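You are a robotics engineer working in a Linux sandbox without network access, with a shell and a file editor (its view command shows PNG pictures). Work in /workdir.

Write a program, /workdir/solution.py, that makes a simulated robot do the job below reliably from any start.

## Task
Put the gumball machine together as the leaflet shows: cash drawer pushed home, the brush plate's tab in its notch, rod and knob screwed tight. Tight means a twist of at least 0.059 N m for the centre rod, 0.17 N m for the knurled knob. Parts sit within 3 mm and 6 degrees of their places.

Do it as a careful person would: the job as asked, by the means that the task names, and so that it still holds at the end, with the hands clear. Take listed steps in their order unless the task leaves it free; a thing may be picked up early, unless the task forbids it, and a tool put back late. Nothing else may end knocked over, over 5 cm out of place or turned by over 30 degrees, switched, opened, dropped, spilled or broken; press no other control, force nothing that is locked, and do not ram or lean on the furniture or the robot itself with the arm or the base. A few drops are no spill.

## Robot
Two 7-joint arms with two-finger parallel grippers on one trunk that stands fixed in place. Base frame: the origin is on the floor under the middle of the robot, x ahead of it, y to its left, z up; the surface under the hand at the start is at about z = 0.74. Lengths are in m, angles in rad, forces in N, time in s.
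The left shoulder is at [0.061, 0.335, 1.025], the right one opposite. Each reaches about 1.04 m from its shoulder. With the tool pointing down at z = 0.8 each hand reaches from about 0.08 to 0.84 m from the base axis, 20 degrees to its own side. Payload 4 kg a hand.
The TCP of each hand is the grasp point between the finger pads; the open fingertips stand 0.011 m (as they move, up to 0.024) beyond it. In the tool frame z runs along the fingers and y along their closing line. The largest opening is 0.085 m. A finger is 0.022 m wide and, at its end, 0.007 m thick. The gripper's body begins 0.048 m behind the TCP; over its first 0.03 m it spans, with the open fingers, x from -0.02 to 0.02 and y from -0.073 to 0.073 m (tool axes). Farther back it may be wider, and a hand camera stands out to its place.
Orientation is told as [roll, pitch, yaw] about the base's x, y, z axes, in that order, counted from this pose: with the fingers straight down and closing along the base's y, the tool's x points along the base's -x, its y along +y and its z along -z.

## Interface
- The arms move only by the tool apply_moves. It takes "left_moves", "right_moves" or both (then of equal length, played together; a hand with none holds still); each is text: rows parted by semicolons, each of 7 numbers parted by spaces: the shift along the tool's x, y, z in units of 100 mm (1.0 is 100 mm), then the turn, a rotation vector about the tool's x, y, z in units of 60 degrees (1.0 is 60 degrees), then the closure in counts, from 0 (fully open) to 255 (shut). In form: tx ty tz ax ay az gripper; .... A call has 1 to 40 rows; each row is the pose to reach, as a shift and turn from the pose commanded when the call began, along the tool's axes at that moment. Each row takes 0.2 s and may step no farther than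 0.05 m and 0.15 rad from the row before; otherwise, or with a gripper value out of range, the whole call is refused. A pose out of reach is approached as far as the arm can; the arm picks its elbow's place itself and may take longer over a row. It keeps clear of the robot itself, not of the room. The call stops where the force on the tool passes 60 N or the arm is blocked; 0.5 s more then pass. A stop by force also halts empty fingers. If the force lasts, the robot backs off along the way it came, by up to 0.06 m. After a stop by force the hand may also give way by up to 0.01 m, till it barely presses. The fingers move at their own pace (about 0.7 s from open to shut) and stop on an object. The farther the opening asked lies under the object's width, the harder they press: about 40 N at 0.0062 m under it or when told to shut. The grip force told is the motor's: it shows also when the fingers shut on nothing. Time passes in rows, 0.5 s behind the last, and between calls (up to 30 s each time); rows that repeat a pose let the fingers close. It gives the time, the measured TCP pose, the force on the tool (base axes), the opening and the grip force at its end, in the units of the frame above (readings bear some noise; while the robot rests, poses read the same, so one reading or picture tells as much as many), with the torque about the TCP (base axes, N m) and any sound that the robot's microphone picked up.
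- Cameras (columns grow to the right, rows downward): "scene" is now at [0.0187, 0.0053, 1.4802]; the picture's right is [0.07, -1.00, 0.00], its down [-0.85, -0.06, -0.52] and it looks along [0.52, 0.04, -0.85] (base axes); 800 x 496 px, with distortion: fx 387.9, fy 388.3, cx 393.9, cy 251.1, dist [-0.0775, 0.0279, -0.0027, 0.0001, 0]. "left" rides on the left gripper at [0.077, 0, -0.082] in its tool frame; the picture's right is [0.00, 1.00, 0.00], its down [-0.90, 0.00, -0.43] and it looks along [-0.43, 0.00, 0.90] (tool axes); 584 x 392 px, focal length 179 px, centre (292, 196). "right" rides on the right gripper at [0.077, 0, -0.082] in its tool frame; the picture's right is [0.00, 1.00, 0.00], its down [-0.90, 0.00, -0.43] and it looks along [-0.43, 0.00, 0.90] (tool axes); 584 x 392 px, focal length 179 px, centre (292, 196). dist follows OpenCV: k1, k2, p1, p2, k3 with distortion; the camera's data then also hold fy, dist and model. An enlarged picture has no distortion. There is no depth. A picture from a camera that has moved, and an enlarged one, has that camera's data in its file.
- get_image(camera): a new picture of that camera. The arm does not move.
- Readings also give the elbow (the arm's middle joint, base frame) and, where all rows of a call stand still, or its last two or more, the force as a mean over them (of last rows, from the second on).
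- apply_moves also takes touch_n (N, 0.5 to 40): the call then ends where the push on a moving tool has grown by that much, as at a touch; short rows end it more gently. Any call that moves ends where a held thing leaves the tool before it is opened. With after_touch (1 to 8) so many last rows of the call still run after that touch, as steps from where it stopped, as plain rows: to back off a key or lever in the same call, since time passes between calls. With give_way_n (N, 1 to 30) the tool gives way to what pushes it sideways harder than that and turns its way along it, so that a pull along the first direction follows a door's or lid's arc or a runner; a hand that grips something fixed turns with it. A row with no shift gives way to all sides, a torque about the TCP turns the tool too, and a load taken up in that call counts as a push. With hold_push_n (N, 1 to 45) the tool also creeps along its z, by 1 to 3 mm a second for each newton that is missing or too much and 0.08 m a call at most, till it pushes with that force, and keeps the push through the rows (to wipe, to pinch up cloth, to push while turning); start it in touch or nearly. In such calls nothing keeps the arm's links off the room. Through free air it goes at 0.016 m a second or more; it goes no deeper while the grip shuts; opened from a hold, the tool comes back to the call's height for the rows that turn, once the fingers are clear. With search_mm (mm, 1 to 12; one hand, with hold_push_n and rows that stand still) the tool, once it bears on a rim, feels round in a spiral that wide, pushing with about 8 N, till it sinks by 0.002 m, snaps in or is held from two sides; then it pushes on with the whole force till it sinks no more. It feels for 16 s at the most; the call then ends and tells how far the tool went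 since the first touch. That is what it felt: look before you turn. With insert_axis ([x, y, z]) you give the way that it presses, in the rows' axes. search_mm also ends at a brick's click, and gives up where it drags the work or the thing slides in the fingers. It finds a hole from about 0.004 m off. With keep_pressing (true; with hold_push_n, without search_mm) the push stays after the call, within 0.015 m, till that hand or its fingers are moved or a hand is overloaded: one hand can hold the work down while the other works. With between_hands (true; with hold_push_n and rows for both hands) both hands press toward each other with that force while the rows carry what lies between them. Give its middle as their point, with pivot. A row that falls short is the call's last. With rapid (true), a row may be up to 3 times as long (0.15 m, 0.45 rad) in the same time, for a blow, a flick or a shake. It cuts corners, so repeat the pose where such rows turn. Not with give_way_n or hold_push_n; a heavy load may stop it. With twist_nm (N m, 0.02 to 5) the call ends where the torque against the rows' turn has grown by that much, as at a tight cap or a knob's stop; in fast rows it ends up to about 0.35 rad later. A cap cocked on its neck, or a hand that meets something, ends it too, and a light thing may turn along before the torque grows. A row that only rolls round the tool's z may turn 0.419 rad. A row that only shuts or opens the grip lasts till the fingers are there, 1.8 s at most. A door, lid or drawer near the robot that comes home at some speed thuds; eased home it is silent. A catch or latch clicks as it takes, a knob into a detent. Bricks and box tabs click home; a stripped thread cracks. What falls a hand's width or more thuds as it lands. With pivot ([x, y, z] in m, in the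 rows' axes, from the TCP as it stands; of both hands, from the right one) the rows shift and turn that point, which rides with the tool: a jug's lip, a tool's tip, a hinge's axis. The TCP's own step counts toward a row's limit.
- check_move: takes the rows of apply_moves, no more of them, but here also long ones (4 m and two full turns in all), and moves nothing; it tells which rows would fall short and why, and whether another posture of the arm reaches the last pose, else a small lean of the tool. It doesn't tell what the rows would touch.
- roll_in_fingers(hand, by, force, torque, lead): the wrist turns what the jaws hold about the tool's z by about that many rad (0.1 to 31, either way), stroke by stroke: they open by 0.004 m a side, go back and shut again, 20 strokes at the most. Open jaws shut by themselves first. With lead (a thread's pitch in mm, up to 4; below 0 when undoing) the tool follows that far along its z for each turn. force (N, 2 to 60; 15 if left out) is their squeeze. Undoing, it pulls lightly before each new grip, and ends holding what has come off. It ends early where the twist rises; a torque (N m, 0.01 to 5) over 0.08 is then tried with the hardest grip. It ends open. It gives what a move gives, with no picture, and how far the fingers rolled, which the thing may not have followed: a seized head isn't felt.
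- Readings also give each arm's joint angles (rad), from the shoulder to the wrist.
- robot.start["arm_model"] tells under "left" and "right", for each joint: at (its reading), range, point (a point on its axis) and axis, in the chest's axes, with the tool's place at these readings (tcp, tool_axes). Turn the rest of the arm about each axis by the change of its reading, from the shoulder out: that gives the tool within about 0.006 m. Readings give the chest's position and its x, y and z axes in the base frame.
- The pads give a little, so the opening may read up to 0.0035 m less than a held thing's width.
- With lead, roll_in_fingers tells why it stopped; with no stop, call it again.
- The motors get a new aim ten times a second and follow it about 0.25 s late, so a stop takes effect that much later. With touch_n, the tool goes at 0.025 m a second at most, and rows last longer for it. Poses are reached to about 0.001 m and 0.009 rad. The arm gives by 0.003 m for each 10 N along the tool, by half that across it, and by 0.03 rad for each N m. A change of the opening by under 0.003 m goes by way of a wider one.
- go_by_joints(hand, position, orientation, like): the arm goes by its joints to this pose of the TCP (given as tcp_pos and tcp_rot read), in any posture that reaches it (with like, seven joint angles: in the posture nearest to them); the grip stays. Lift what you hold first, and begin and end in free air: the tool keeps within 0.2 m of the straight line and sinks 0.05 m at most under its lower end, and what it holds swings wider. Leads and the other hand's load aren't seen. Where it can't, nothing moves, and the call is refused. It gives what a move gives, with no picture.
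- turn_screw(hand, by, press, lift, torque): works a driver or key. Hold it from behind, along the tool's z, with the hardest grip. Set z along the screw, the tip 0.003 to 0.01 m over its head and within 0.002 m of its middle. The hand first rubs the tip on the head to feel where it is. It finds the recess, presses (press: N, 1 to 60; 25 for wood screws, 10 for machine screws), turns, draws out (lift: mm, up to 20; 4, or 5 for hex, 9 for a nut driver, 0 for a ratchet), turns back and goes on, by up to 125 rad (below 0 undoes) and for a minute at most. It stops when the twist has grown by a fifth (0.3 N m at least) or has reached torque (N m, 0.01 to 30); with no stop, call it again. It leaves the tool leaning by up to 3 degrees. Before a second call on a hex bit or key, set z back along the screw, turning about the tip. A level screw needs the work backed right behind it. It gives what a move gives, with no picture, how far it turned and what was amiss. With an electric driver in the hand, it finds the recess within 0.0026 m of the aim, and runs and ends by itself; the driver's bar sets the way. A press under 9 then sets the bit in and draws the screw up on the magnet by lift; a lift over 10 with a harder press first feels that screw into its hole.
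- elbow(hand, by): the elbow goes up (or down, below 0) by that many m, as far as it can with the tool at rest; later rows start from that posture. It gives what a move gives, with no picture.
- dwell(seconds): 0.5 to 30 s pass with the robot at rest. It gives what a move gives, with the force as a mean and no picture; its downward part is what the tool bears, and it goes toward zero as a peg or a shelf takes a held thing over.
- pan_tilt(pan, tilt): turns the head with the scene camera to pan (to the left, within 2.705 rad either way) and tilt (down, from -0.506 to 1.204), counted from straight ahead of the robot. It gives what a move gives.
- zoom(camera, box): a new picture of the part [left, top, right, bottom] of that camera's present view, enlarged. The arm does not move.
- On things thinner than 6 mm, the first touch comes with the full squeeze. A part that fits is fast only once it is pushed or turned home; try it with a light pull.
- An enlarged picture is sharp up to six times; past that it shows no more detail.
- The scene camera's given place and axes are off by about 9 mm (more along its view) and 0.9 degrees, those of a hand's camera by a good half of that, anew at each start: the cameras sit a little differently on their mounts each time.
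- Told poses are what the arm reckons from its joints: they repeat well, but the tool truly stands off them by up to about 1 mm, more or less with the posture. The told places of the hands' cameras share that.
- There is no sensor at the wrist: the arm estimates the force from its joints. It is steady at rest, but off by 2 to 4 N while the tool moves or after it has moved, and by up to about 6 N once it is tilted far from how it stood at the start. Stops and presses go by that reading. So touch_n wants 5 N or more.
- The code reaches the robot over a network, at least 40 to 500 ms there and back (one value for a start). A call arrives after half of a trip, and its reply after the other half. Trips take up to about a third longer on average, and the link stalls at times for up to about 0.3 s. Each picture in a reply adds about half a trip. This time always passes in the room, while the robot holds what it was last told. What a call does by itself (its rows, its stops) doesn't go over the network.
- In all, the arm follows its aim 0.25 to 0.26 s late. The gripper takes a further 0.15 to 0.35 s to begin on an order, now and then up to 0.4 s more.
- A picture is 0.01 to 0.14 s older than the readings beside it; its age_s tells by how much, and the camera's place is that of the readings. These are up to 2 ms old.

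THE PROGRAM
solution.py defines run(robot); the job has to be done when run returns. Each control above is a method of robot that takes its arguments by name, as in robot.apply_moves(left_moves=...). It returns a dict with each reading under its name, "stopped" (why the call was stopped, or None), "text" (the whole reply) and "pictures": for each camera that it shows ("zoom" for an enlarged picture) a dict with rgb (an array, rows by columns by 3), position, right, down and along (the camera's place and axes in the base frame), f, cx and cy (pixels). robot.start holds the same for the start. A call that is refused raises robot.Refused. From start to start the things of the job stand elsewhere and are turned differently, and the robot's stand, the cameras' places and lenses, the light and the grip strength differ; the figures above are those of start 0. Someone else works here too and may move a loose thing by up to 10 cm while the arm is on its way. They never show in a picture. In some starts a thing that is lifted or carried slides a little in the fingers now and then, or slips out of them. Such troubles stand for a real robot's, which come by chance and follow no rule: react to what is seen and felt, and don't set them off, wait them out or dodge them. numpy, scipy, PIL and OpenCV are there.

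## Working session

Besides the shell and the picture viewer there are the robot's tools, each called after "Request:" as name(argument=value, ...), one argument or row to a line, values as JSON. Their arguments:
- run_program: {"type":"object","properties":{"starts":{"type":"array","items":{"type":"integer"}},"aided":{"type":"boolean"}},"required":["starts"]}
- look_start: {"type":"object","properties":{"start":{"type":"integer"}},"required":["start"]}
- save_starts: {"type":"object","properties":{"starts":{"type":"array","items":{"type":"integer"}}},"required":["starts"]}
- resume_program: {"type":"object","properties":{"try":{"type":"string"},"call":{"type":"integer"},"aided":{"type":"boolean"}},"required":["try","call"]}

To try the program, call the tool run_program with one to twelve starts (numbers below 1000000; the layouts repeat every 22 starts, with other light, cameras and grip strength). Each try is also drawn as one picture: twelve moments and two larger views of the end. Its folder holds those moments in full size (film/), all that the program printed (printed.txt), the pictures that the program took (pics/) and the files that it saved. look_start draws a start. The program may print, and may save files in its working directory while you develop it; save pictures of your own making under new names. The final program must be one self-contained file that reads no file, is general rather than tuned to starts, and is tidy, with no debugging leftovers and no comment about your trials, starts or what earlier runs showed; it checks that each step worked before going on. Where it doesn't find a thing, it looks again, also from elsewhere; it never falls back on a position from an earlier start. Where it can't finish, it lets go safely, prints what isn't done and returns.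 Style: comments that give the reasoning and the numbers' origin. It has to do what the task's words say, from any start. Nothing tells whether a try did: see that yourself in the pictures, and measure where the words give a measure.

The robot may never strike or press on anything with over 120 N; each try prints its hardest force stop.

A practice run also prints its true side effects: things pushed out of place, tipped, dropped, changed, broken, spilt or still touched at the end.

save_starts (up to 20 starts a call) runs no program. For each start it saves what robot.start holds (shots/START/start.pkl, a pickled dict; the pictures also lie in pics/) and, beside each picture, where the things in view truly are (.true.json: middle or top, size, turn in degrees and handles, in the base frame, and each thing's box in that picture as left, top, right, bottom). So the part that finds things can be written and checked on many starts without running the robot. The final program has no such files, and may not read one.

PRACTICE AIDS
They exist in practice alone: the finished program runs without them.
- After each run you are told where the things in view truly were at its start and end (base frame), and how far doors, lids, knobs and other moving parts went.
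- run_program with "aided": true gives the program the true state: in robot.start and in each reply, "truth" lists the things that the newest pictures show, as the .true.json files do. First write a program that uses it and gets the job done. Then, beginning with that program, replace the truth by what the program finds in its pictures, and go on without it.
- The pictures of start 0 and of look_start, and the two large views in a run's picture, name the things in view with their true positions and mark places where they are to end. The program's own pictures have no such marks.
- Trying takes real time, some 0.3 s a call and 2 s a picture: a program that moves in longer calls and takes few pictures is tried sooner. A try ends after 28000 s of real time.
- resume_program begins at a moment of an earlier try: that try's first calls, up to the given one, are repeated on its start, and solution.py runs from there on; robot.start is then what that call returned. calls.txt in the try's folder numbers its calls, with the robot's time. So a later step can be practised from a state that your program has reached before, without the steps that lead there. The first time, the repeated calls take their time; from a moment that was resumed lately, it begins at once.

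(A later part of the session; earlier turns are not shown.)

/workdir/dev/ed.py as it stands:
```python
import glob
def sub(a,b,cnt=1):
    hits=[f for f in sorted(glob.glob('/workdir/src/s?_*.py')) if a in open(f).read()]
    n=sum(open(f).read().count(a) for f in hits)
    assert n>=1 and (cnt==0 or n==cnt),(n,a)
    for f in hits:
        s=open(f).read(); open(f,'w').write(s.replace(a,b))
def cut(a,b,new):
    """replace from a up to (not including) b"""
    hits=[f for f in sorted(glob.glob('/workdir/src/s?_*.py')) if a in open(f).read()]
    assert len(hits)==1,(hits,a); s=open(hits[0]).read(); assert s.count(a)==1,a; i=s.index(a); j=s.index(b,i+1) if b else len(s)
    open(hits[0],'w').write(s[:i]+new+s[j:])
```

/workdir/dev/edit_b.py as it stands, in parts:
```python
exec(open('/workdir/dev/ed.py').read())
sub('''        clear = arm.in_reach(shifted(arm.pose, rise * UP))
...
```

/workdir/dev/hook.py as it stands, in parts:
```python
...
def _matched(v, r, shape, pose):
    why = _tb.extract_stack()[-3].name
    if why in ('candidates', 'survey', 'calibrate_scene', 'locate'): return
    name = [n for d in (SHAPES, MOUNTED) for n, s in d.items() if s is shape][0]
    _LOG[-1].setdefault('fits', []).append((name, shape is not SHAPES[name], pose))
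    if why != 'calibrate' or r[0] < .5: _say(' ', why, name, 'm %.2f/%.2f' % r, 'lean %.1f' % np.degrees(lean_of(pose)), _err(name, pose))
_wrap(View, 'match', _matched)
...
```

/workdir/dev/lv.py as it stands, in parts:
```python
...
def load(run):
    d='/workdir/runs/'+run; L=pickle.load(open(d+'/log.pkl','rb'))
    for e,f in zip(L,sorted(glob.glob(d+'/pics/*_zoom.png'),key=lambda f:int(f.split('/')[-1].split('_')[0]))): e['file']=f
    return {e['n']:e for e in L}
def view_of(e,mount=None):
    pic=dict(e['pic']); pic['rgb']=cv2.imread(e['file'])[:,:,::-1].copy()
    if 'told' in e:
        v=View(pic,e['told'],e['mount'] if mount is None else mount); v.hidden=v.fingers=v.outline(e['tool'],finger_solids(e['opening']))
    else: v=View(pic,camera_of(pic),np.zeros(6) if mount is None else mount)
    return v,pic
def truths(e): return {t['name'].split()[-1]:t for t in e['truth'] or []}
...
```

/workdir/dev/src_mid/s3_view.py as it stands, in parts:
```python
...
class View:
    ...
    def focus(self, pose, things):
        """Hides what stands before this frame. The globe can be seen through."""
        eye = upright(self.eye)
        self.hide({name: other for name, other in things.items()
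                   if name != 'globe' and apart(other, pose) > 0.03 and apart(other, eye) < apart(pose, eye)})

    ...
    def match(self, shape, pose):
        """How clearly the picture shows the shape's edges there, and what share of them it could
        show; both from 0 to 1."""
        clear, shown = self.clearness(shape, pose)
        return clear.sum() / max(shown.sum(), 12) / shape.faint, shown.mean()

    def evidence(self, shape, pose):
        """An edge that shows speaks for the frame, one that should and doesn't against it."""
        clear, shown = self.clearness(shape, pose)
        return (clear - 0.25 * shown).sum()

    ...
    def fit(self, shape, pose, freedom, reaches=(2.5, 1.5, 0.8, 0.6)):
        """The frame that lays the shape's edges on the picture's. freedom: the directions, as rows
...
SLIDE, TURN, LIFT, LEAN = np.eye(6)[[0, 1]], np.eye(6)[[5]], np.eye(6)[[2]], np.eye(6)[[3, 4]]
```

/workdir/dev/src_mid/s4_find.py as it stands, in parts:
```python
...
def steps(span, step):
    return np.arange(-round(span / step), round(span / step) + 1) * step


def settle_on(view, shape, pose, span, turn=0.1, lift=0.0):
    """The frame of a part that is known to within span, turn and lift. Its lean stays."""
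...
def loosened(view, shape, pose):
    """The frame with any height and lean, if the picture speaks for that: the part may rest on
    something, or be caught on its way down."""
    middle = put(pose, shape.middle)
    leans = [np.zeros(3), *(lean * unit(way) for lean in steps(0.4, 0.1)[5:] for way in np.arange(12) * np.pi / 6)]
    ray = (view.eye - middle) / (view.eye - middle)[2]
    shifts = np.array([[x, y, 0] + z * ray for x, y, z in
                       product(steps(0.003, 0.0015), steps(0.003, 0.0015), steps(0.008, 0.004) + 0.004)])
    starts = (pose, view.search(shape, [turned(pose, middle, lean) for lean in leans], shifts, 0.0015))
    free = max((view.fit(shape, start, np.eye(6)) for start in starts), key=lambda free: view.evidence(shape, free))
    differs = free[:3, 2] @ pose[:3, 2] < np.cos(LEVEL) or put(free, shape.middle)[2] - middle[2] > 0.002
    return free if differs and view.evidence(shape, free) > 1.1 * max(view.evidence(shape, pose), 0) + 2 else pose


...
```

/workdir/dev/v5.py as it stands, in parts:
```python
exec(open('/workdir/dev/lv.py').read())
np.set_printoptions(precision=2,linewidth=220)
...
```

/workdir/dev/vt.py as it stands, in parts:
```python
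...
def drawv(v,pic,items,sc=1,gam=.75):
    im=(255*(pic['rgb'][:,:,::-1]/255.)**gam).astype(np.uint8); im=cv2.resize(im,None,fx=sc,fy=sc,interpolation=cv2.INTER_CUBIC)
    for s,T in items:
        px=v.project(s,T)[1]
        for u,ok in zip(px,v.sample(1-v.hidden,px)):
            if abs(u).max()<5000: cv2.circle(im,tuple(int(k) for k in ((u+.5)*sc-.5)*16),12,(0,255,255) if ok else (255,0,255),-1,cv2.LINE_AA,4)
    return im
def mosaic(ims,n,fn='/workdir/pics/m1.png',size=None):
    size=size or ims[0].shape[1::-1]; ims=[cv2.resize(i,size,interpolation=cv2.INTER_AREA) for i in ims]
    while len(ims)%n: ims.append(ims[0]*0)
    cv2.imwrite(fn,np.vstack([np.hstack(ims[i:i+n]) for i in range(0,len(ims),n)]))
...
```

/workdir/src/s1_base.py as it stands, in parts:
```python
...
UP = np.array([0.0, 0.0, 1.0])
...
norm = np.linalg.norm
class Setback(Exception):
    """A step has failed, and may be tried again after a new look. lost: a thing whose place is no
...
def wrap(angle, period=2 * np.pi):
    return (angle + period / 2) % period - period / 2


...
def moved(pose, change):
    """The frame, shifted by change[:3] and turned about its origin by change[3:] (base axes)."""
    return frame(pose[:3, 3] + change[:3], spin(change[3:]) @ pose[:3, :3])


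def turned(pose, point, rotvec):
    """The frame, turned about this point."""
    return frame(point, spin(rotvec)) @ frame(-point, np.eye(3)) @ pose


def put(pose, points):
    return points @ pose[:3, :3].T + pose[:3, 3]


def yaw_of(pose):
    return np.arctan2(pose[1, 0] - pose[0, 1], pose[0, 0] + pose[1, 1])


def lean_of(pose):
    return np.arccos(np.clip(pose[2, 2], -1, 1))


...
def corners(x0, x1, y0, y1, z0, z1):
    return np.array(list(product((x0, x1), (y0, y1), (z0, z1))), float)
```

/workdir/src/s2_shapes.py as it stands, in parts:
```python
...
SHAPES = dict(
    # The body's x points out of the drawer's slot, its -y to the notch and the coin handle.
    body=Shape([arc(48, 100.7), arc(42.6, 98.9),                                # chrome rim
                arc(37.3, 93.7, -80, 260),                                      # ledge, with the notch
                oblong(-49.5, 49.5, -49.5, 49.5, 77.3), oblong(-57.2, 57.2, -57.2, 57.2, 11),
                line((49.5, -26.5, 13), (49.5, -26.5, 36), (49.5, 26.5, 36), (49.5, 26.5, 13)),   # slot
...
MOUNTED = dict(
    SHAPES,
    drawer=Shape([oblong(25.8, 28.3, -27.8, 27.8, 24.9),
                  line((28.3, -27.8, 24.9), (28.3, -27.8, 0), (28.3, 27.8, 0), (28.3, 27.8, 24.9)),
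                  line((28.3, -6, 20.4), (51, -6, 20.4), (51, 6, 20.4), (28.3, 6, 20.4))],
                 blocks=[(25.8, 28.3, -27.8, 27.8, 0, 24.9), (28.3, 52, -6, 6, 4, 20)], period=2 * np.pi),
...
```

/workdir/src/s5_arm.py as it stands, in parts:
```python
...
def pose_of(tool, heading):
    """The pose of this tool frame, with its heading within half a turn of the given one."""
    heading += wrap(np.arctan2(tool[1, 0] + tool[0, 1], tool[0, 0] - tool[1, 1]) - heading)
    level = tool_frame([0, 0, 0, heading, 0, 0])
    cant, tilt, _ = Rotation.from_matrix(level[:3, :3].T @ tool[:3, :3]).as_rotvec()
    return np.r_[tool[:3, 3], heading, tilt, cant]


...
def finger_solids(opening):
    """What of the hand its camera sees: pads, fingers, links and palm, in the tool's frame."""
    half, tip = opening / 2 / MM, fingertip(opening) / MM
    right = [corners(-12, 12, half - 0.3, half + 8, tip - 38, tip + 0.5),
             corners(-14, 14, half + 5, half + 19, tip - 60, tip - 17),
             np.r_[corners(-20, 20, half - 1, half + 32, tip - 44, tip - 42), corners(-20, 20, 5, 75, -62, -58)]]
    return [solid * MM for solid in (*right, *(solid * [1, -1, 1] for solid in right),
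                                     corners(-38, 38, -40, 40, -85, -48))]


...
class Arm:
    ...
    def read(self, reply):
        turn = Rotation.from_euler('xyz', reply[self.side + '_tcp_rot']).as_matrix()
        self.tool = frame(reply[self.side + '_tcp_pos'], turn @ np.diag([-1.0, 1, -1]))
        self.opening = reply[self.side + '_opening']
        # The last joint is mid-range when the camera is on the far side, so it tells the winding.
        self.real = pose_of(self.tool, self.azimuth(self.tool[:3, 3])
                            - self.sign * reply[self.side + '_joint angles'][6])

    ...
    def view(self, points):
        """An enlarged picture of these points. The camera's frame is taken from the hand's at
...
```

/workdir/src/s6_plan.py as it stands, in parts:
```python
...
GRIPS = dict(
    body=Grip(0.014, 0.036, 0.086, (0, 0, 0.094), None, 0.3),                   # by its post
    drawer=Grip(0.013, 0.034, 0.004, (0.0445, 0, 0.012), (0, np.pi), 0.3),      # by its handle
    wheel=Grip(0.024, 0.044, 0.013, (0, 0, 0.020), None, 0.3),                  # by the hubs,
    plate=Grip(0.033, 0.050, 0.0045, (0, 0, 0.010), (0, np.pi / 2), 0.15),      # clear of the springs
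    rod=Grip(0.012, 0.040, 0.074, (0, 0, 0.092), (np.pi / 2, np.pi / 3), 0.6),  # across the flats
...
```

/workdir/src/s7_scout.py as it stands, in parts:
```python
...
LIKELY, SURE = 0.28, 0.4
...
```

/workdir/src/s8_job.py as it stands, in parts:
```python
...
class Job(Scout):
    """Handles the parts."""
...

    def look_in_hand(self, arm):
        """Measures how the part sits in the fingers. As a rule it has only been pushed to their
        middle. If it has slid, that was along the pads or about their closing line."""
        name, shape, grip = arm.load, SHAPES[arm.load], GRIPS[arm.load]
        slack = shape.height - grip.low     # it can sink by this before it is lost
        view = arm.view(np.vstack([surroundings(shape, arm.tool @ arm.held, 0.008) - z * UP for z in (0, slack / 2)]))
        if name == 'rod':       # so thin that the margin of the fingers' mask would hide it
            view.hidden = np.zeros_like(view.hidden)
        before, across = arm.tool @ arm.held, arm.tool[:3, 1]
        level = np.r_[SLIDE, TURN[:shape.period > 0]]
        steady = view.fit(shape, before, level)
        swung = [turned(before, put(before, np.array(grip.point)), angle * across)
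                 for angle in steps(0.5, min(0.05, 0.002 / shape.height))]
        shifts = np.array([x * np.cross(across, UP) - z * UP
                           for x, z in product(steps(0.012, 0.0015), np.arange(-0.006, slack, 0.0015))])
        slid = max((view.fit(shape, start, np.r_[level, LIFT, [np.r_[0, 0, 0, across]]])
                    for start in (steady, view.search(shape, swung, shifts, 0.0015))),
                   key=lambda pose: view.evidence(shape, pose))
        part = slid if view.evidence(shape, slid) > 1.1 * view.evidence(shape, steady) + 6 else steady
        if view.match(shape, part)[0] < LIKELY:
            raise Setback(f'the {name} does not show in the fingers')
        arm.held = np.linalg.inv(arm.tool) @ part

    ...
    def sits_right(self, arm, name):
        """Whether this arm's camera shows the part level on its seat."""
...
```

```bash
cd /workdir; cat > dev/v6.py <<'EOF'
exec(open('/workdir/dev/lv.py').read())
np.set_printoptions(precision=1,linewidth=220)
import glob,os
class FA: pass
def fake(e,v):
    a=FA(); a.load,a.held,a.tool=e['load'],e['held'],e['tool']; a.view=lambda pts: v; return a
def terr(e,nm,T):
    t=truths(e).get(nm)
    if not t: return ''
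    c=put(T,SHAPES[nm].middle); return 'err %s tt %s'%((c-np.array(t['centre']))*1000,t.get('tilt'))
what=sys.argv[1]
for r in sys.argv[2:]:
    L=load(r)
    for n,e in L.items():
        if e.get('why')!=what or not e.get('fits'): continue
        v,pic=view_of(e); nm,m,T=e['fits'][0]; t0=time.time()
        if what=='check':
            j=Job.__new__(Job); j.things=dict(e['things']); ok=j.sits_right(fake(e,v),nm); shape=MOUNTED[nm]
            lv=settle_on(v,shape,e['things'][nm],.003,np.inf if nm=='rod' else .1); fr=loosened(v,shape,lv); f2=v.fit(shape,lv,np.eye(6))
            print(r,n,nm,ok,'m %.2f'%v.match(shape,lv)[0],'ev %.0f'%v.evidence(shape,lv),'free ev %.0f lean %.1f dz %.1f'%(v.evidence(shape,f2),np.degrees(lean_of(f2)),(f2-lv)[2,3]*1000),'' if fr is lv else 'LOOSE ev %.0f lean %.1f dz %.1f'%(v.evidence(shape,fr),np.degrees(lean_of(fr)),(fr-lv)[2,3]*1000),terr(e,nm,lv),'%.1fs'%(time.time()-t0))
        if what=='look_in_hand':
            j=Job.__new__(Job); a=fake(e,v); b=a.tool@a.held
            try: j.look_in_hand(a); ok=1
            except Setback: ok=0
            U=a.tool@a.held
            print(r,n,nm,ok,'m %.2f'%v.match(SHAPES[nm],U)[0],'moved',(U-b)[:3,3]*1000,'vs old',(U-T)[:3,3]*1000,'lean %.1f'%np.degrees(lean_of(U)),terr(e,nm,U),'%.1fs'%(time.time()-t0))
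        if what=='grasp':
            k=e['things'][nm]; shape=SHAPES[nm]; v.focus(k,e['things']); U=settle_on(v,shape,k,.009,np.pi/6 if nm=='rod' else .2); fr=loosened(v,shape,U)
            print(r,n,nm,'m %.2f'%v.match(shape,U)[0],'vs old',(U-T)[:3,3]*1000,'' if fr is U else 'LOOSE lean %.1f dz %.1f'%(np.degrees(lean_of(fr)),(fr-U)[2,3]*1000),terr(e,nm,U),'%.1fs'%(time.time()-t0))
EOF
R="021_start22 021_start23 021_start29 021_start32"; python3 dev/v6.py check $R 020_start0 020_start1 020_start7 020_start10;  python3 dev/v6.py look_in_hand $R
```

```text
021_start22 155 wheel True m 0.83 ev 67 free ev 70 lean 0.1 dz 0.8  err [ 0.  -0.1 -0.2] tt 0 0.4s
021_start22 178 plate True m 0.68 ev 79 free ev 87 lean 0.1 dz 0.7  err [-1.8 -2.6  0. ] tt 0 0.6s
021_start22 203 rod True m 0.82 ev 30 free ev 31 lean 0.4 dz 1.7  err [ 0.2 -0.5 -0.5] tt 0 0.3s
021_start22 225 globe True m 0.71 ev 97 free ev 65 lean 0.2 dz 2.8  err [ 0.7 -0.   0.5] tt 0 0.9s
021_start22 247 ring True m 0.72 ev 85 free ev -5 lean 1.2 dz 130.3  err [0.1 0.  0. ] tt 0 0.8s
021_start22 268 lid True m 0.82 ev 77 free ev -16 lean 1.0 dz 40.3  err [-0.4  0.6  0. ] tt 0 0.6s
021_start22 296 knob True m 0.63 ev 24 free ev -15 lean 8.4 dz 92.6  err [ 0.2 -0.2 -0.3] tt 0 0.4s
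021_start23 152 wheel True m 0.76 ev 59 free ev -14 lean 1.3 dz 88.0  err [ 0.8 -0.4 -0.2] tt 0 0.6s
021_start23 175 plate True m 0.64 ev 72 free ev 74 lean 0.1 dz 0.5  err [-1.4  2.1  0. ] tt 0 0.5s
021_start23 210 rod True m 0.72 ev 25 free ev 25 lean 0.2 dz 0.2  err [-0.1  0.5 -0.5] tt 0 0.3s
021_start23 232 globe True m 0.74 ev 105 free ev 115 lean 0.1 dz 1.0  err [ 0.2 -0.4  0.5] tt 0 0.8s
021_start23 272 ring False m 0.40 ev 27 free ev -2 lean 2.9 dz 113.1  err [ 0.4 -0.3 -3. ] tt 6 0.4s
021_start29 172 wheel True m 0.75 ev 58 free ev 62 lean 0.4 dz 1.0  err [-0.3 -0.3 -0.2] tt 0 0.4s
021_start29 195 plate True m 0.57 ev 59 free ev 67 lean 0.2 dz 1.0  err [ 0.7 -2.5  0. ] tt 0 0.5s
021_start29 250 rod True m 0.64 ev 21 free ev 22 lean 0.1 dz 1.7  err [-0.1 -0.5 -0.5] tt 0 0.3s
021_start29 289 globe True m 0.69 ev 91 free ev 73 lean 0.1 dz 2.8  err [-0.3  0.1  0.5] tt 0 0.9s
021_start29 311 ring True m 0.71 ev 82 free ev -6 lean 6.8 dz 129.5  err [ 0.1 -0.  -0. ] tt 0 0.7s
021_start29 332 lid True m 0.85 ev 77 free ev 79 lean 0.3 dz 0.7  err [ 0.9  0.  -0. ] tt 0 0.5s
021_start29 376 knob True m 0.70 ev 28 free ev -13 lean 8.8 dz 103.4  err [ 0.2 -0.7 -0.3] tt 0 0.4s
021_start32 235 wheel True m 0.82 ev 67 free ev 69 lean 0.2 dz 0.4  err [ 0.6  0.8 -0.2] tt 0 0.4s
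021_start32 275 plate True m 0.70 ev 84 free ev 89 lean 0.2 dz 0.7  err [-1.2  3.2  0. ] tt 0 0.5s
021_start32 320 rod True m 0.70 ev 24 free ev 24 lean 0.1 dz 0.4  err [ 0.9  0.6 -0.5] tt 0 0.3s
021_start32 359 globe True m 0.76 ev 108 free ev 88 lean 0.1 dz 1.4  err [1.3 0.7 0.5] tt 0 0.9s
021_start32 381 ring True m 0.69 ev 80 free ev -6 lean 1.5 dz 122.0  err [-0.5 -0.7  0. ] tt 0 0.8s
021_start32 402 lid True m 0.79 ev 72 free ev -12 lean 3.1 dz 52.9  err [-0.1 -0.7  0. ] tt 0 0.6s
020_start7 182 wheel True m 0.81 ev 65 free ev 66 lean 0.2 dz 0.2  err [-0.2 -0.2 -0.2] tt 0 0.4s
020_start7 251 plate True m 0.56 ev 58 free ev 59 lean 0.2 dz -0.0  err [-0.3 -2.4  0. ] tt 0 0.6s
021_start22 112 drawer 1 m 0.81 moved [-0.2 -0.1  0. ] vs old [0. 0. 0.] lean 0.1 err [-0.   0.2 -0.4] tt 0 0.3s
021_start22 147 wheel 1 m 0.60 moved [-0.5 -0.8  0. ] vs old [0. 0. 0.] lean 0.1 err [-0.7 -0.8 -0.2] tt 0 0.2s
021_start22 168 plate 1 m 0.68 moved [-0.4 -0.2  0. ] vs old [ 0. -0.  0.] lean 0.2 err [-1.1 -2.7  0.2] tt 0 0.2s
021_start22 191 rod 1 m 0.58 moved [-0.1  0.3  0. ] vs old [-0.  0.  0.] lean 0.1 err [-0.3  0.3 -0.4] tt 0 1.2s
021_start22 216 globe 1 m 0.63 moved [0.2 0.2 0.4] vs old [-0.2  0.2 -0.3] lean 0.5 err [-0.  -0.5  0.8] tt 0 0.6s
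021_start22 238 ring 1 m 0.75 moved [-0.7 -0.9  0. ] vs old [-0. -0.  0.] lean 0.2 err [-0.1 -0.1 -0.3] tt 0 0.2s
021_start22 260 lid 1 m 0.79 moved [0.2 0.3 0. ] vs old [-0.  0.  0.] lean 0.3 err [-0.1  0.3  0.3] tt 0 0.2s
021_start22 283 knob 1 m 0.56 moved [ 0.1 -0.4  0. ] vs old [0. 0. 0.] lean 0.1 err [-0.6  0.3 -0.3] tt 0 0.1s
021_start23 93 drawer 1 m 0.43 moved [ 0.1 -1.2 -0. ] vs old [-0.2  0.6 -0. ] lean 0.1 err [ 0.8 -1.5  0.1] tt 0 0.3s
021_start23 110 drawer 1 m 0.47 moved [-0.8  0.5  0. ] vs old [ 0.1 -0.1  0. ] lean 0.1 err [0.5 0.5 0.1] tt 0 0.3s
021_start23 144 wheel 1 m 0.73 moved [0.3 0.7 0. ] vs old [-0.  0.  0.] lean 0.2 err [ 0.4 -0.  -0.7] tt 0 0.2s
021_start23 165 plate 1 m 0.59 moved [ 0.1 -0.7 -0. ] vs old [-0.  0. -0.] lean 0.1 err [-1.4  1.7  0.4] tt 0 0.2s
021_start23 188 rod 1 m 0.50 moved [-0.   0.5  0. ] vs old [0.1 0.  0. ] lean 0.1 err [1.  0.4 0.7] tt 0 1.0s
021_start23 223 globe 1 m 0.60 moved [-0.   0.2  0.7] vs old [-0.1 -0.   0. ] lean 0.1 err [0.1 0.  0.9] tt 0 0.6s
021_start23 245 ring 1 m 0.72 moved [-0.1 -0.1  3.4] vs old [-0.  0. -0.] lean 0.3 err [ 0.8 -0.4 -0.5] tt 0 0.2s
021_start23 254 ring 1 m 0.72 moved [-0. -0.  0.] vs old [-0. -0.  0.] lean 0.2 err [ 0.1 -0.2  0.2] tt 0 0.2s
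021_start23 263 ring 1 m 0.71 moved [0. 0. 0.] vs old [-0.  0.  0.] lean 0.1 err [0.5 0.3 0.2] tt 0 0.2s
021_start29 96 ring 1 m 0.76 moved [-0.4 -0.1  0. ] vs old [ 0. -0.  0.] lean 0.2 err [ 0.7 -0.   0.2] tt 0 0.2s
021_start29 130 drawer 1 m 0.76 moved [ 0.3 -0.1  0. ] vs old [-0.  0.  0.] lean 0.2 err [0.9 0.5 0.2] tt 0 0.3s
021_start29 164 wheel 1 m 0.67 moved [0.4 0.8 0. ] vs old [ 0. -0.  0.] lean 0.3 err [ 0.4 -0.1 -0. ] tt 0 0.2s
021_start29 185 plate 1 m 0.55 moved [ 0.6  0.3 -0. ] vs old [ 0.  0. -0.] lean 0.2 err [ 1.  -3.1 -0. ] tt 0 0.3s
021_start29 208 rod 1 m 0.35 moved [-0.4 -0.1  0. ] vs old [-0.2 -0.1  0. ] lean 0.1 err [-0.1 -0.1 -0.2] tt 0 0.8s
021_start29 211 rod 1 m 0.39 moved [-0.4 -0.1 -0. ] vs old [-0.2  0.  -0. ] lean 0.2 err [ 0.8 -1.1 -0.3] tt 0 0.8s
021_start29 228 rod 1 m 0.39 moved [-0.5 -0.5  0. ] vs old [-0.1 -0.   0. ] lean 0.2 err [ 0.4 -0.5  0.6] tt 0 0.8s
021_start29 263 globe 1 m 0.79 moved [0.8 0.5 0. ] vs old [-0.2  0.   0. ] lean 0.3 err [ 0.3 -0.4  0.4] tt 0 0.6s
021_start29 280 globe 1 m 0.63 moved [ 0.6 -0.1  0. ] vs old [ 0.4 -0.2 -0.8] lean 0.1 err [ 0.3 -0.3  0.5] tt 0 0.6s
021_start29 302 ring 1 m 0.71 moved [-0.3 -0.5  0. ] vs old [-0. -0.  0.] lean 0.0 err [ 0.  -0.  -0.1] tt 0 0.2s
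021_start29 324 lid 1 m 0.77 moved [-0.2  0.1  0. ] vs old [ 0. -0.  0.] lean 0.3 err [ 1.  -0.6 -0.1] tt 0 0.2s
021_start29 346 knob 1 m 0.56 moved [-0.4 -0.1  0. ] vs old [-0.  -0.1  0. ] lean 0.1 err [-0.5  0.2 -0.2] tt 0 0.1s
021_start29 364 knob 1 m 0.51 moved [-0.6 -0.3  0. ] vs old [0. 0. 0.] lean 0.3 err [-0.4  0.4 -0.7] tt 1 0.1s
021_start32 136 lid 1 m 0.80 moved [-0.4  0.3  0. ] vs old [ 0. -0.  0.] lean 0.1 err [0.3 0.3 0.5] tt 0 0.2s
021_start32 169 drawer 1 m 0.34 moved [0.1 0.2 0. ] vs old [ 0.3 -0.4  0. ] lean 0.1 err [0.7 1.3 0.5] tt 0 0.3s
021_start32 179 drawer 1 m 0.68 moved [ -7.   -6.8 -18.2] vs old [ -7.3  -6.6 -18.2] lean 5.5 err [ -7.9  -5.5 -18. ] tt 1 0.3s
021_start32 227 wheel 1 m 0.69 moved [1. 1. 0.] vs old [-0. -0.  0.] lean 0.4 err [ 0.6  0.4 -0.2] tt 1 0.2s
021_start32 248 plate 1 m 0.81 moved [-0.4  1.5  0. ] vs old [ 0. -0.  0.] lean 0.2 err [0.3 3.2 0.2] tt 0 0.2s
021_start32 265 plate 1 m 0.59 moved [1.  0.3 0. ] vs old [-0. -0.  0.] lean 0.2 err [-1.5  3.1  0.3] tt 0 0.2s
021_start32 288 rod 1 m 0.65 moved [ -0.3   0.5 -20.2] vs old [  0.3   0.3 -20.2] lean 0.4 err [-1.1 -0.5 -1.3] tt 0 1.1s
021_start32 297 rod 1 m 0.56 moved [-11.   -5.4 -16.7] vs old [0.5 0.3 1.7] lean 7.7 err [-1.3 -0.2 -1.1] tt 8 1.1s
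021_start32 333 globe 1 m 0.74 moved [ 0.1 -0.4 -0. ] vs old [-0.3 -0.1 -0.4] lean 0.3 err [-0.   0.4  0.5] tt 0 0.6s
021_start32 350 globe 1 m 0.59 moved [0.1 0.  0. ] vs old [-0.   0.  -0.4] lean 0.1 err [ 0.2  0.2 -0.2] tt 0 0.6s
021_start32 372 ring 1 m 0.79 moved [ 0.2 -0.4  0. ] vs old [-0.  0.  0.] lean 0.2 err [-1.1 -0.6 -0.7] tt 0 0.2s
021_start32 394 lid 1 m 0.81 moved [ 0.1 -0.3  0. ] vs old [-0. -0.  0.] lean 0.3 err [-0.3 -0.8 -0.1] tt 0 0.2s
021_start32 415 knob 1 m 0.62 moved [ 0.6  0.7 -1.2] vs old [0. 0. 0.] lean 4.1 err [ 0.5  0.4 -1.2] tt 4 0.1s
```

```bash
cd /workdir; R="021_start22 021_start23 021_start29 021_start32"; python3 dev/v6.py grasp $R
```

```text
021_start22 89 body m 0.61 vs old [-0.  0.  0.]  err [-2.  -5.6 -7. ] tt 0 0.7s
021_start22 105 drawer m 0.83 vs old [-0.  0.  0.]  err [-0.4 -0.3  0.4] tt 0 0.3s
021_start22 140 wheel m 0.86 vs old [0. 0. 0.]  err [ 0.1 -0.7 -0.2] tt 0 0.2s
021_start22 161 plate m 0.88 vs old [ 0. -0.  0.]  err [-3.   0.7  0. ] tt 0 0.3s
021_start22 184 rod m 0.68 vs old [ 0. -0.  0.]  err [-0.2 -0.1  0.5] tt 0 0.3s
021_start22 209 globe m 0.78 vs old [ 0.1 -0.2  0. ]  err [ 0.4 -0.2  0.5] tt 0 0.5s
021_start22 231 ring m 0.84 vs old [-0. -0.  0.]  err [-0.   0.1  0.5] tt 0 0.4s
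021_start22 253 lid m 0.87 vs old [-0.  0.  0.]  err [-0.4  0.3  0. ] tt 0 0.3s
021_start22 275 knob m 0.70 vs old [0. 0. 0.]  err [ 0.3  0.4 -0.3] tt 0 0.2s
021_start23 86 drawer m 0.77 vs old [-0. -0.  0.]  err [ 1.2 -1.1  0.4] tt 0 0.4s
021_start23 103 drawer m 0.76 vs old [ 0. -0.  0.]  err [ 1.1 -0.8  0.4] tt 0 0.4s
021_start23 137 wheel m 0.90 vs old [ 0. -0.  0.]  err [ 0.4 -0.3 -0.2] tt 0 0.2s
021_start23 158 plate m 0.81 vs old [ 0. -0.  0.]  err [ 3.  -0.3  0. ] tt 0 0.2s
021_start23 181 rod m 0.72 vs old [0. 0. 0.]  err [0.  0.  0.5] tt 0 0.2s
021_start23 198 rod m 0.62 vs old [0. 0. 0.]  err [-0.2  0.3 -0.5] tt 0 0.2s
021_start23 216 globe m 0.76 vs old [ 0.  -0.1  0. ]  err [ 0.9 -0.1  0.5] tt 0 0.4s
021_start23 238 ring m 0.87 vs old [ 0. -0.  0.]  err [ 0.6 -0.1  0.5] tt 0 0.2s
021_start23 278 ring m 0.41 vs old [0. 0. 0.]  err [ 0.4 -0.4 -3. ] tt 6 0.3s
021_start29 89 ring m 0.84 vs old [ 0. -0.  0.]  err [1.4 0.4 0.5] tt 0 0.3s
021_start29 106 body m 0.69 vs old [ 0. -0.  0.]  err [ 2.2 -5.7 -7. ] tt 0 0.7s
021_start29 123 drawer m 0.78 vs old [-0.  0.  0.]  err [ 1.4 -0.5  0.4] tt 0 0.3s
021_start29 157 wheel m 0.81 vs old [-0.  0.  0.]  err [ 0.3 -0.4 -0.2] tt 0 0.2s
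021_start29 178 plate m 0.82 vs old [0. 0. 0.]  err [ 0.9 -2.5  0. ] tt 0 0.3s
021_start29 201 rod m 0.54 vs old [ 0. -0.  0.]  err [ 1.2 -0.5  0.5] tt 0 0.2s
021_start29 221 rod m 0.54 vs old [0. 0. 0.]  err [1.2 0.  0.5] tt 0 0.2s
021_start29 239 rod m 0.62 vs old [-0. -0.  0.]  err [ 0.1 -0.5 -0.5] tt 0 0.2s
021_start29 256 globe m 0.74 vs old [ 0.2 -0.1  0. ] LOOSE lean 0.1 dz 2.1 err [0.5 0.2 0.5] tt 0 0.4s
021_start29 273 globe m 0.73 vs old [ 0.1 -0.3  0. ]  err [-0.4 -0.5  0.5] tt 0 0.4s
021_start29 295 ring m 0.86 vs old [ 0. -0.  0.]  err [0.1 0.2 0.5] tt 0 0.3s
021_start29 317 lid m 0.83 vs old [ 0. -0.  0.]  err [0.8 0.  0. ] tt 0 0.2s
021_start29 339 knob m 0.67 vs old [-0. -0.  0.]  err [ 0.2  0.3 -0.3] tt 0 0.2s
021_start29 357 knob m 0.67 vs old [ 0. -0.  0.]  err [ 0.5 -0.  -0.3] tt 0 0.2s
021_start32 114 body m 0.59 vs old [ 0. -0.  0.]  err [-4.6  4.6 -7. ] tt 0 0.7s
021_start32 129 lid m 0.87 vs old [ 0. -0.  0.]  err [0.5 0.2 0. ] tt 0 0.3s
021_start32 146 body m 0.57 vs old [0. 0. 0.]  err [-4.   4.6 -7. ] tt 0 0.7s
021_start32 162 drawer m 0.66 vs old [0. 0. 0.]  err [0.4 1.4 0.4] tt 0 0.3s
021_start32 206 wheel m 0.90 vs old [-0. -0.  0.]  err [ 0.9  0.3 -0.2] tt 0 0.2s
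021_start32 220 wheel m 0.90 vs old [-0.  0.  0.]  err [ 0.7  1.1 -0.2] tt 0 0.2s
021_start32 241 plate m 0.86 vs old [-0. -0.  0.]  err [0.  3.3 0. ] tt 0 0.3s
021_start32 258 plate m 0.92 vs old [0. 0. 0.]  err [-0.3  3.7  0. ] tt 0 0.3s
021_start32 281 rod m 0.71 vs old [ 0. -0.  0.]  err [-0.4 -0.3  0.5] tt 0 0.2s
021_start32 309 rod m 0.54 vs old [0. 0. 0.]  err [ 0.8  0.5 -0.5] tt 0 0.2s
021_start32 326 globe m 0.79 vs old [-0. -0.  0.]  err [0.2 1.2 0.5] tt 0 0.4s
021_start32 343 globe m 0.85 vs old [-0.1 -0.   0. ]  err [1.3 0.8 0.5] tt 0 0.4s
021_start32 365 ring m 0.84 vs old [ 0. -0.  0.]  err [-0.6  0.6  0.5] tt 0 0.3s
021_start32 387 lid m 0.87 vs old [-0.  0.  0.]  err [-0.5 -0.3  0. ] tt 0 0.3s
021_start32 408 knob m 0.69 vs old [0. 0. 0.]  err [ 0.9  0.2 -0.3] tt 0 0.2s
021_start32 425 knob m 0.64 vs old [-0. -0.  0.]  err [-0.6  0.3 -0.3] tt 0 0.2s
```

```bash
cd /workdir; cat > dev/edit_c.py <<'EOF'
exec(open('/workdir/dev/ed.py').read())
sub('''    free = max((view.fit(shape, start, np.eye(6)) for start in starts), key=lambda free: view.evidence(shape, free))
''','''    # A round part's turn about its own axis doesn't show, and is left alone.
    freedom = np.r_[SLIDE, LIFT, np.c_[np.zeros((3, 3)), pose[:3, :3].T][:3 if shape.period else 2]]
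    free = max((view.fit(shape, start, freedom) for start in starts), key=lambda free: view.evidence(shape, free))
''')
EOF
python3 dev/edit_c.py; cat > dev/v7.py <<'EOF'
exec(open('/workdir/dev/lv.py').read())
class FA: pass
ims=[]
for r,n in (('021_start32',169),('021_start32',179),('021_start23',93)):
    e=load(r)[n]; v,pic=view_of(e); a=FA(); a.load,a.held,a.tool=e['load'],e['held'],e['tool']; a.view=lambda p:v
    S=SHAPES[a.load]; T=e['fits'][0][2]; Job.__new__(Job).look_in_hand(a); U=a.tool@a.held
    print(v.evidence(S,T),v.match(S,T),v.evidence(S,U),v.match(S,U))
    ims+=[drawv(v,pic,[(S,T)]),drawv(v,pic,[(S,U)])]
mosaic(ims,2,size=(584,392))
EOF
python3 dev/v7.py
```

```text
1.7693486319066698 (np.float64(0.3763820451361907), np.float64(0.0673076923076923)) 1.309035754603242 (np.float64(0.34350255390023154), np.float64(0.06763285024154589))
2.043767390702583 (np.float64(0.39598338505018443), np.float64(0.06763285024154589)) 10.256271807486929 (np.float64(0.6773446586452886), np.float64(0.11707317073170732))
2.050231558944787 (np.float64(0.4000192965787323), np.float64(0.05263157894736842)) 2.6599505674750334 (np.float64(0.4299958806229194), np.float64(0.04784688995215311))
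```

View /workdir/pics/m1.png

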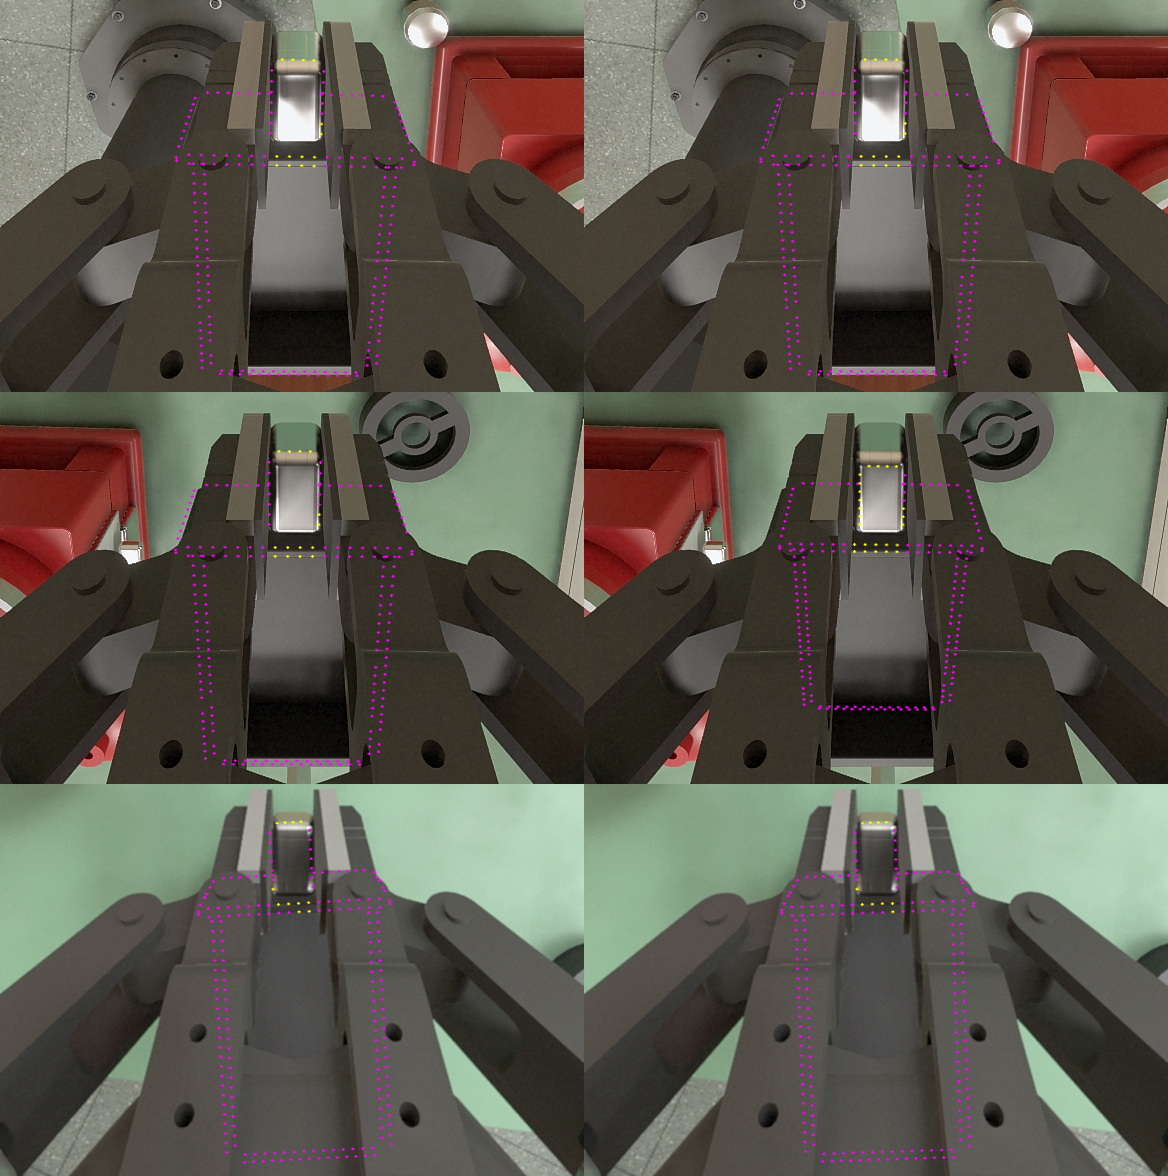

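```bash
cd /workdir; cat > dev/edit_d.py <<'EOF'
exec(open('/workdir/dev/ed.py').read())
sub("right = [corners(-12, 12, half - 0.3, half + 8, tip - 38, tip + 0.5),","right = [corners(-12, 12, half - 1.2, half + 8, tip - 38, tip + 0.5),")
cut('''        before, across = arm.tool @ arm.held, arm.tool[:3, 1]
''','''        shifts = np.array([x * np.cross(across, UP)''','''        across, point = arm.tool[:3, 1], np.array(grip.point)
        before = moved(arm.tool @ arm.held, np.r_[-put(arm.held, point)[1] * across, 0, 0, 0])
        level = np.r_[SLIDE, TURN[:shape.period > 0]]
        # From over the drawer's box, the fingers hide too much of it for a fit.
        steady = view.fit(shape, before, level) if view.match(shape, before)[1] > 0.15 else before
        swung = [turned(before, put(before, point), angle * across) for angle in steps(0.5, min(0.05, 0.002 / shape.height))]
''')
sub('''        if view.match(shape, part)[0] < LIKELY:
            raise Setback(f'the {name} does not show in the fingers')
''','''        match, shown = view.match(shape, part)
        if match < LIKELY and shown > 0.15:
            raise Setback(f'the {name} does not show in the fingers')
''')
EOF
python3 dev/edit_d.py; cat > dev/v8.py <<'EOF'
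exec(open('/workdir/dev/lv.py').read())
np.set_printoptions(precision=1,linewidth=220)
class FA: pass
for r in sys.argv[1:]:
    L=load(r)
    for n,e in L.items():
        if e.get('why')!='look_in_hand' or not e.get('fits'): continue
        v,pic=view_of(e); nm=e['load']; S=SHAPES[nm]; out=[]
        def go(held):
            v.hidden=v.fingers
            a=FA(); a.load,a.held,a.tool=nm,held,e['tool']; a.view=lambda p:v
            try: Job.__new__(Job).look_in_hand(a)
            except Setback: return None
            return a.held
        H=go(e['held']); pt=np.array(GRIPS[nm].point)
        if H is None: print(r,n,nm,'FAIL'); continue
        d=(put(H,pt)-put(e['held'],pt))*1000
        s='%s %d %-6s m %.2f/%.2f y %.1f dx %.1f dz %.1f yaw %.1f|'%(r,n,nm,*v.match(S,e['tool']@H),put(H,pt)[1]*1000,d[0],d[2],np.degrees(wrap(yaw_of(e['tool']@H)-yaw_of(e['tool']@e['held']))))
        up=e['tool'][2,:3]
        for ang,dz in ((.1,0),(-.06,0),(0,.004),(.2,.003)):
            G=go(moved(turned(H,put(H,pt),np.array([0,ang,0])),np.r_[dz*up,0,0,0]))
            s+=' FAIL' if G is None else ' %.1f/%.1f°'%(norm((G-H)[:3,3])*1000,np.degrees(np.arccos(np.clip(G[:3,2]@H[:3,2],-1,1))))
        print(s)
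EOF
python3 dev/v8.py 021_start22 021_start23 021_start29 021_start32
```

```text
021_start22 112 drawer m 0.81/0.79 y 0.2 dx -0.1 dz -0.0 yaw -0.1| 0.0/0.0° 0.0/0.0° 0.0/0.0° 0.0/0.0°
021_start22 147 wheel  m 0.61/0.66 y 0.2 dx -0.0 dz -0.0 yaw 0.0| 0.4/0.4° 0.4/0.4° 0.4/0.4° 0.4/0.4°
021_start22 168 plate  m 0.68/0.59 y 0.1 dx -0.3 dz -0.0 yaw -0.1| 0.5/0.0° 0.5/0.0° 0.5/0.0° 0.5/0.0°
021_start22 191 rod    m 0.58/1.00 y 0.1 dx 0.1 dz -0.0 yaw -0.6| 0.4/0.3° 0.4/0.3° 0.4/0.3° 0.4/0.3°
021_start22 216 globe  m 0.62/0.70 y 0.1 dx 0.3 dz -0.5 yaw -0.0| 0.8/1.1° 0.9/1.2° 0.0/0.0° 0.0/0.0°
021_start22 238 ring   m 0.75/0.69 y 0.2 dx -0.2 dz 0.0 yaw 0.0| 0.1/0.1° 0.1/0.1° 0.1/0.1° 0.1/0.1°
021_start22 260 lid    m 0.82/0.75 y 0.0 dx 0.3 dz 0.0 yaw 0.0| 1.1/1.6° 1.1/1.6° 1.1/1.6° 1.1/1.6°
021_start22 283 knob   m 0.59/0.59 y 0.1 dx -0.1 dz -0.0 yaw 0.0| 0.7/0.4° 0.8/3.4° 0.8/0.3° 0.8/0.3°
021_start23 93 drawer m 0.36/0.04 y -0.0 dx -0.0 dz 0.0 yaw 0.0| 4.6/5.7° 11.9/2.5° 4.0/0.0° 6.5/11.5°
021_start23 110 drawer m 0.38/0.06 y 0.0 dx 0.0 dz 0.0 yaw 0.0| 4.6/5.7° 2.8/3.4° 4.0/0.0° 6.5/11.5°
021_start23 144 wheel  m 0.74/0.70 y 0.0 dx 0.1 dz 0.0 yaw 0.0| 0.7/0.2° 0.7/0.2° 0.7/0.2° 0.7/0.2°
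021_start23 165 plate  m 0.60/0.69 y 0.1 dx -0.6 dz -0.0 yaw 0.1| 0.5/0.2° 0.5/0.2° 0.5/0.2° 0.5/0.2°
021_start23 188 rod    m 0.50/1.00 y -0.1 dx -0.2 dz -0.0 yaw -1.4| 11.1/4.4° 11.1/4.4° 2.9/1.4° 11.1/4.4°
021_start23 223 globe  m 0.60/0.83 y -0.0 dx 0.0 dz -0.7 yaw -0.0| 0.9/0.4° 0.8/0.5° 1.1/0.9° 1.3/1.6°
021_start23 245 ring   m 0.72/0.81 y 0.0 dx -0.1 dz -3.5 yaw 0.0| 0.0/0.0° 0.0/0.0° 0.0/0.0° 0.0/0.0°
021_start23 254 ring   m 0.72/0.81 y 0.0 dx 0.0 dz 0.0 yaw 0.0| 0.1/0.3° 0.1/0.3° 0.1/0.3° 0.1/0.3°
021_start23 263 ring   m 0.71/0.81 y 0.0 dx 0.0 dz 0.0 yaw 0.0| 0.1/0.4° 0.1/0.4° 0.1/0.3° 0.1/0.4°
021_start29 96 ring   m 0.77/0.64 y 0.0 dx -0.4 dz 0.0 yaw 0.0| 0.7/0.2° 0.7/0.2° 0.7/0.2° 0.7/0.2°
021_start29 130 drawer m 0.76/0.80 y 0.1 dx 0.3 dz 0.0 yaw 0.1| 0.7/0.7° 0.7/0.7° 0.7/0.7° 0.7/0.7°
021_start29 164 wheel  m 0.67/0.65 y 0.1 dx 0.0 dz -0.0 yaw 0.0| 0.6/0.5° 0.6/0.5° 0.6/0.5° 0.6/0.5°
021_start29 185 plate  m 0.55/0.61 y 0.1 dx -0.1 dz 0.0 yaw 0.0| 2.2/5.7° 0.7/3.4° FAIL 1.6/5.1°
021_start29 208 rod    m 0.35/1.00 y -0.1 dx -0.4 dz -0.2 yaw -9.1| 14.7/9.5° FAIL 4.2/0.0° FAIL
021_start29 211 rod    m 0.40/1.00 y -0.0 dx -0.4 dz -0.2 yaw -6.2| 3.8/0.1° 4.9/0.1° 4.2/0.0° 5.3/0.1°
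021_start29 228 rod    m 0.40/1.00 y -0.1 dx -0.6 dz -0.3 yaw -3.0| 13.1/5.3° FAIL 9.0/0.3° FAIL
021_start29 263 globe  m 0.79/0.64 y 0.2 dx 0.6 dz 0.3 yaw 0.0| 0.6/0.0° 0.6/0.0° 0.6/0.0° 0.6/0.0°
021_start29 280 globe  m 0.63/0.65 y 0.1 dx 0.6 dz 0.1 yaw 0.0| 0.5/0.1° 0.5/0.1° 0.5/0.1° 0.5/0.1°
021_start29 302 ring   m 0.72/0.67 y 0.2 dx -0.0 dz 0.0 yaw 0.0| 0.2/0.2° 0.2/0.2° 0.2/0.2° 0.2/0.2°
021_start29 324 lid    m 0.79/0.67 y -0.0 dx -0.1 dz -0.0 yaw 0.0| 0.9/0.1° 0.9/0.1° 0.9/0.1° 0.9/0.1°
021_start29 346 knob   m 0.60/0.63 y 0.0 dx 0.2 dz -0.1 yaw 0.0| 2.1/0.5° 2.1/0.5° 2.1/0.5° 2.1/0.5°
021_start29 364 knob   m 0.56/0.59 y 0.2 dx -0.4 dz 0.0 yaw 0.0| 1.0/0.3° 0.8/3.4° 0.9/0.1° 11.4/17.8°
021_start32 136 lid    m 0.82/0.72 y -0.1 dx -0.5 dz -0.0 yaw 0.0| 0.5/1.9° 0.6/3.4° 0.5/1.9° 0.5/1.9°
021_start32 169 drawer m 0.30/0.06 y -0.0 dx 0.0 dz -0.0 yaw 0.0| 4.6/5.7° 2.8/3.4° 4.0/0.0° 10.1/15.8°
021_start32 179 drawer m 0.32/0.06 y -0.0 dx -0.0 dz 0.0 yaw 0.0| 4.6/5.7° 2.8/3.4° 4.0/0.0° 6.5/11.5°
021_start32 227 wheel  m 0.70/0.72 y -0.1 dx 0.2 dz 0.0 yaw 0.0| 0.1/0.2° 0.1/0.2° 0.1/0.2° 0.1/0.2°
021_start32 248 plate  m 0.83/0.71 y -0.0 dx -0.1 dz -0.0 yaw 0.1| 0.1/0.2° 0.1/0.2° 0.1/0.2° 0.1/0.2°
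021_start32 265 plate  m 0.61/0.65 y -0.0 dx 0.4 dz -0.0 yaw -0.3| 0.2/0.0° 0.2/0.0° 0.2/0.0° 0.2/0.0°
021_start32 288 rod    m 0.65/0.97 y -0.2 dx -0.6 dz 20.2 yaw -3.1| 0.4/0.3° 0.0/0.0° 0.4/0.3° 0.2/0.2°
021_start32 297 rod    m 0.56/1.00 y -0.3 dx -0.5 dz 17.5 yaw -3.9| 1.9/1.1° 0.1/0.0° 0.1/0.1° 0.1/0.0°
021_start32 333 globe  m 0.74/0.74 y 0.1 dx 0.1 dz 0.1 yaw 0.0| 0.3/0.1° 6.2/7.4° 0.3/0.1° 0.3/0.1°
021_start32 350 globe  m 0.58/0.84 y -0.0 dx 0.0 dz 0.0 yaw 0.0| 0.1/0.0° 0.1/0.0° 0.1/0.0° 0.1/0.0°
021_start32 372 ring   m 0.80/0.86 y -0.1 dx -0.0 dz -0.0 yaw 0.0| 0.1/0.1° 0.1/0.1° 0.1/0.1° 0.1/0.1°
021_start32 394 lid    m 0.83/0.75 y -0.1 dx -0.1 dz -0.0 yaw 0.0| 0.1/0.3° 0.1/0.3° 0.1/0.3° 0.1/0.3°
021_start32 415 knob   m 0.67/0.59 y -0.0 dx 0.7 dz 1.1 yaw 0.0| 0.0/0.0° 0.0/0.0° 0.0/0.0° 0.0/0.0°
```

```bash
cd /workdir; cat > dev/v7.py <<'EOF'
exec(open('/workdir/dev/lv.py').read())
class FA: pass
ims=[]
for r,n in (('021_start23',188),('021_start29',208),('021_start29',228)):
    e=load(r)[n]; v,pic=view_of(e); S=SHAPES['rod']; pt=np.array(GRIPS['rod'].point)
    def go(held):
        a=FA(); a.load,a.held,a.tool='rod',held,e['tool']; a.view=lambda p:v
        Job.__new__(Job).look_in_hand(a); return a.held
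    H=go(e['held']); G=go(turned(H,put(H,pt),np.array([0,.1,0]))); T=e['tool']@H; U=e['tool']@G
    print(pose_of(e['tool'],0)[4],v.evidence(S,T),v.match(S,T),v.evidence(S,U),v.match(S,U))
    ims+=[drawv(v,pic,[]),drawv(v,pic,[(S,T)]),drawv(v,pic,[(S,U)])]
mosaic(ims,3,size=(584,392))
EOF
python3 dev/v7.py
```

```text
0.148 35.6121036746637 (np.float64(0.4990356900326133), np.float64(1.0)) 19.79175667992481 (np.float64(0.403424470387014), np.float64(1.0))
0.44700063372712184 8.323406329829869 (np.float64(0.34792242740976315), np.float64(1.0)) 5.087260135820291 (np.float64(0.3071602262451718), np.float64(0.7478991596638656))
0.4500034706680704 12.543719604750434 (np.float64(0.39932999529464797), np.float64(1.0)) 6.359685372857896 (np.float64(0.3248198279159753), np.float64(0.8947368421052632))
```

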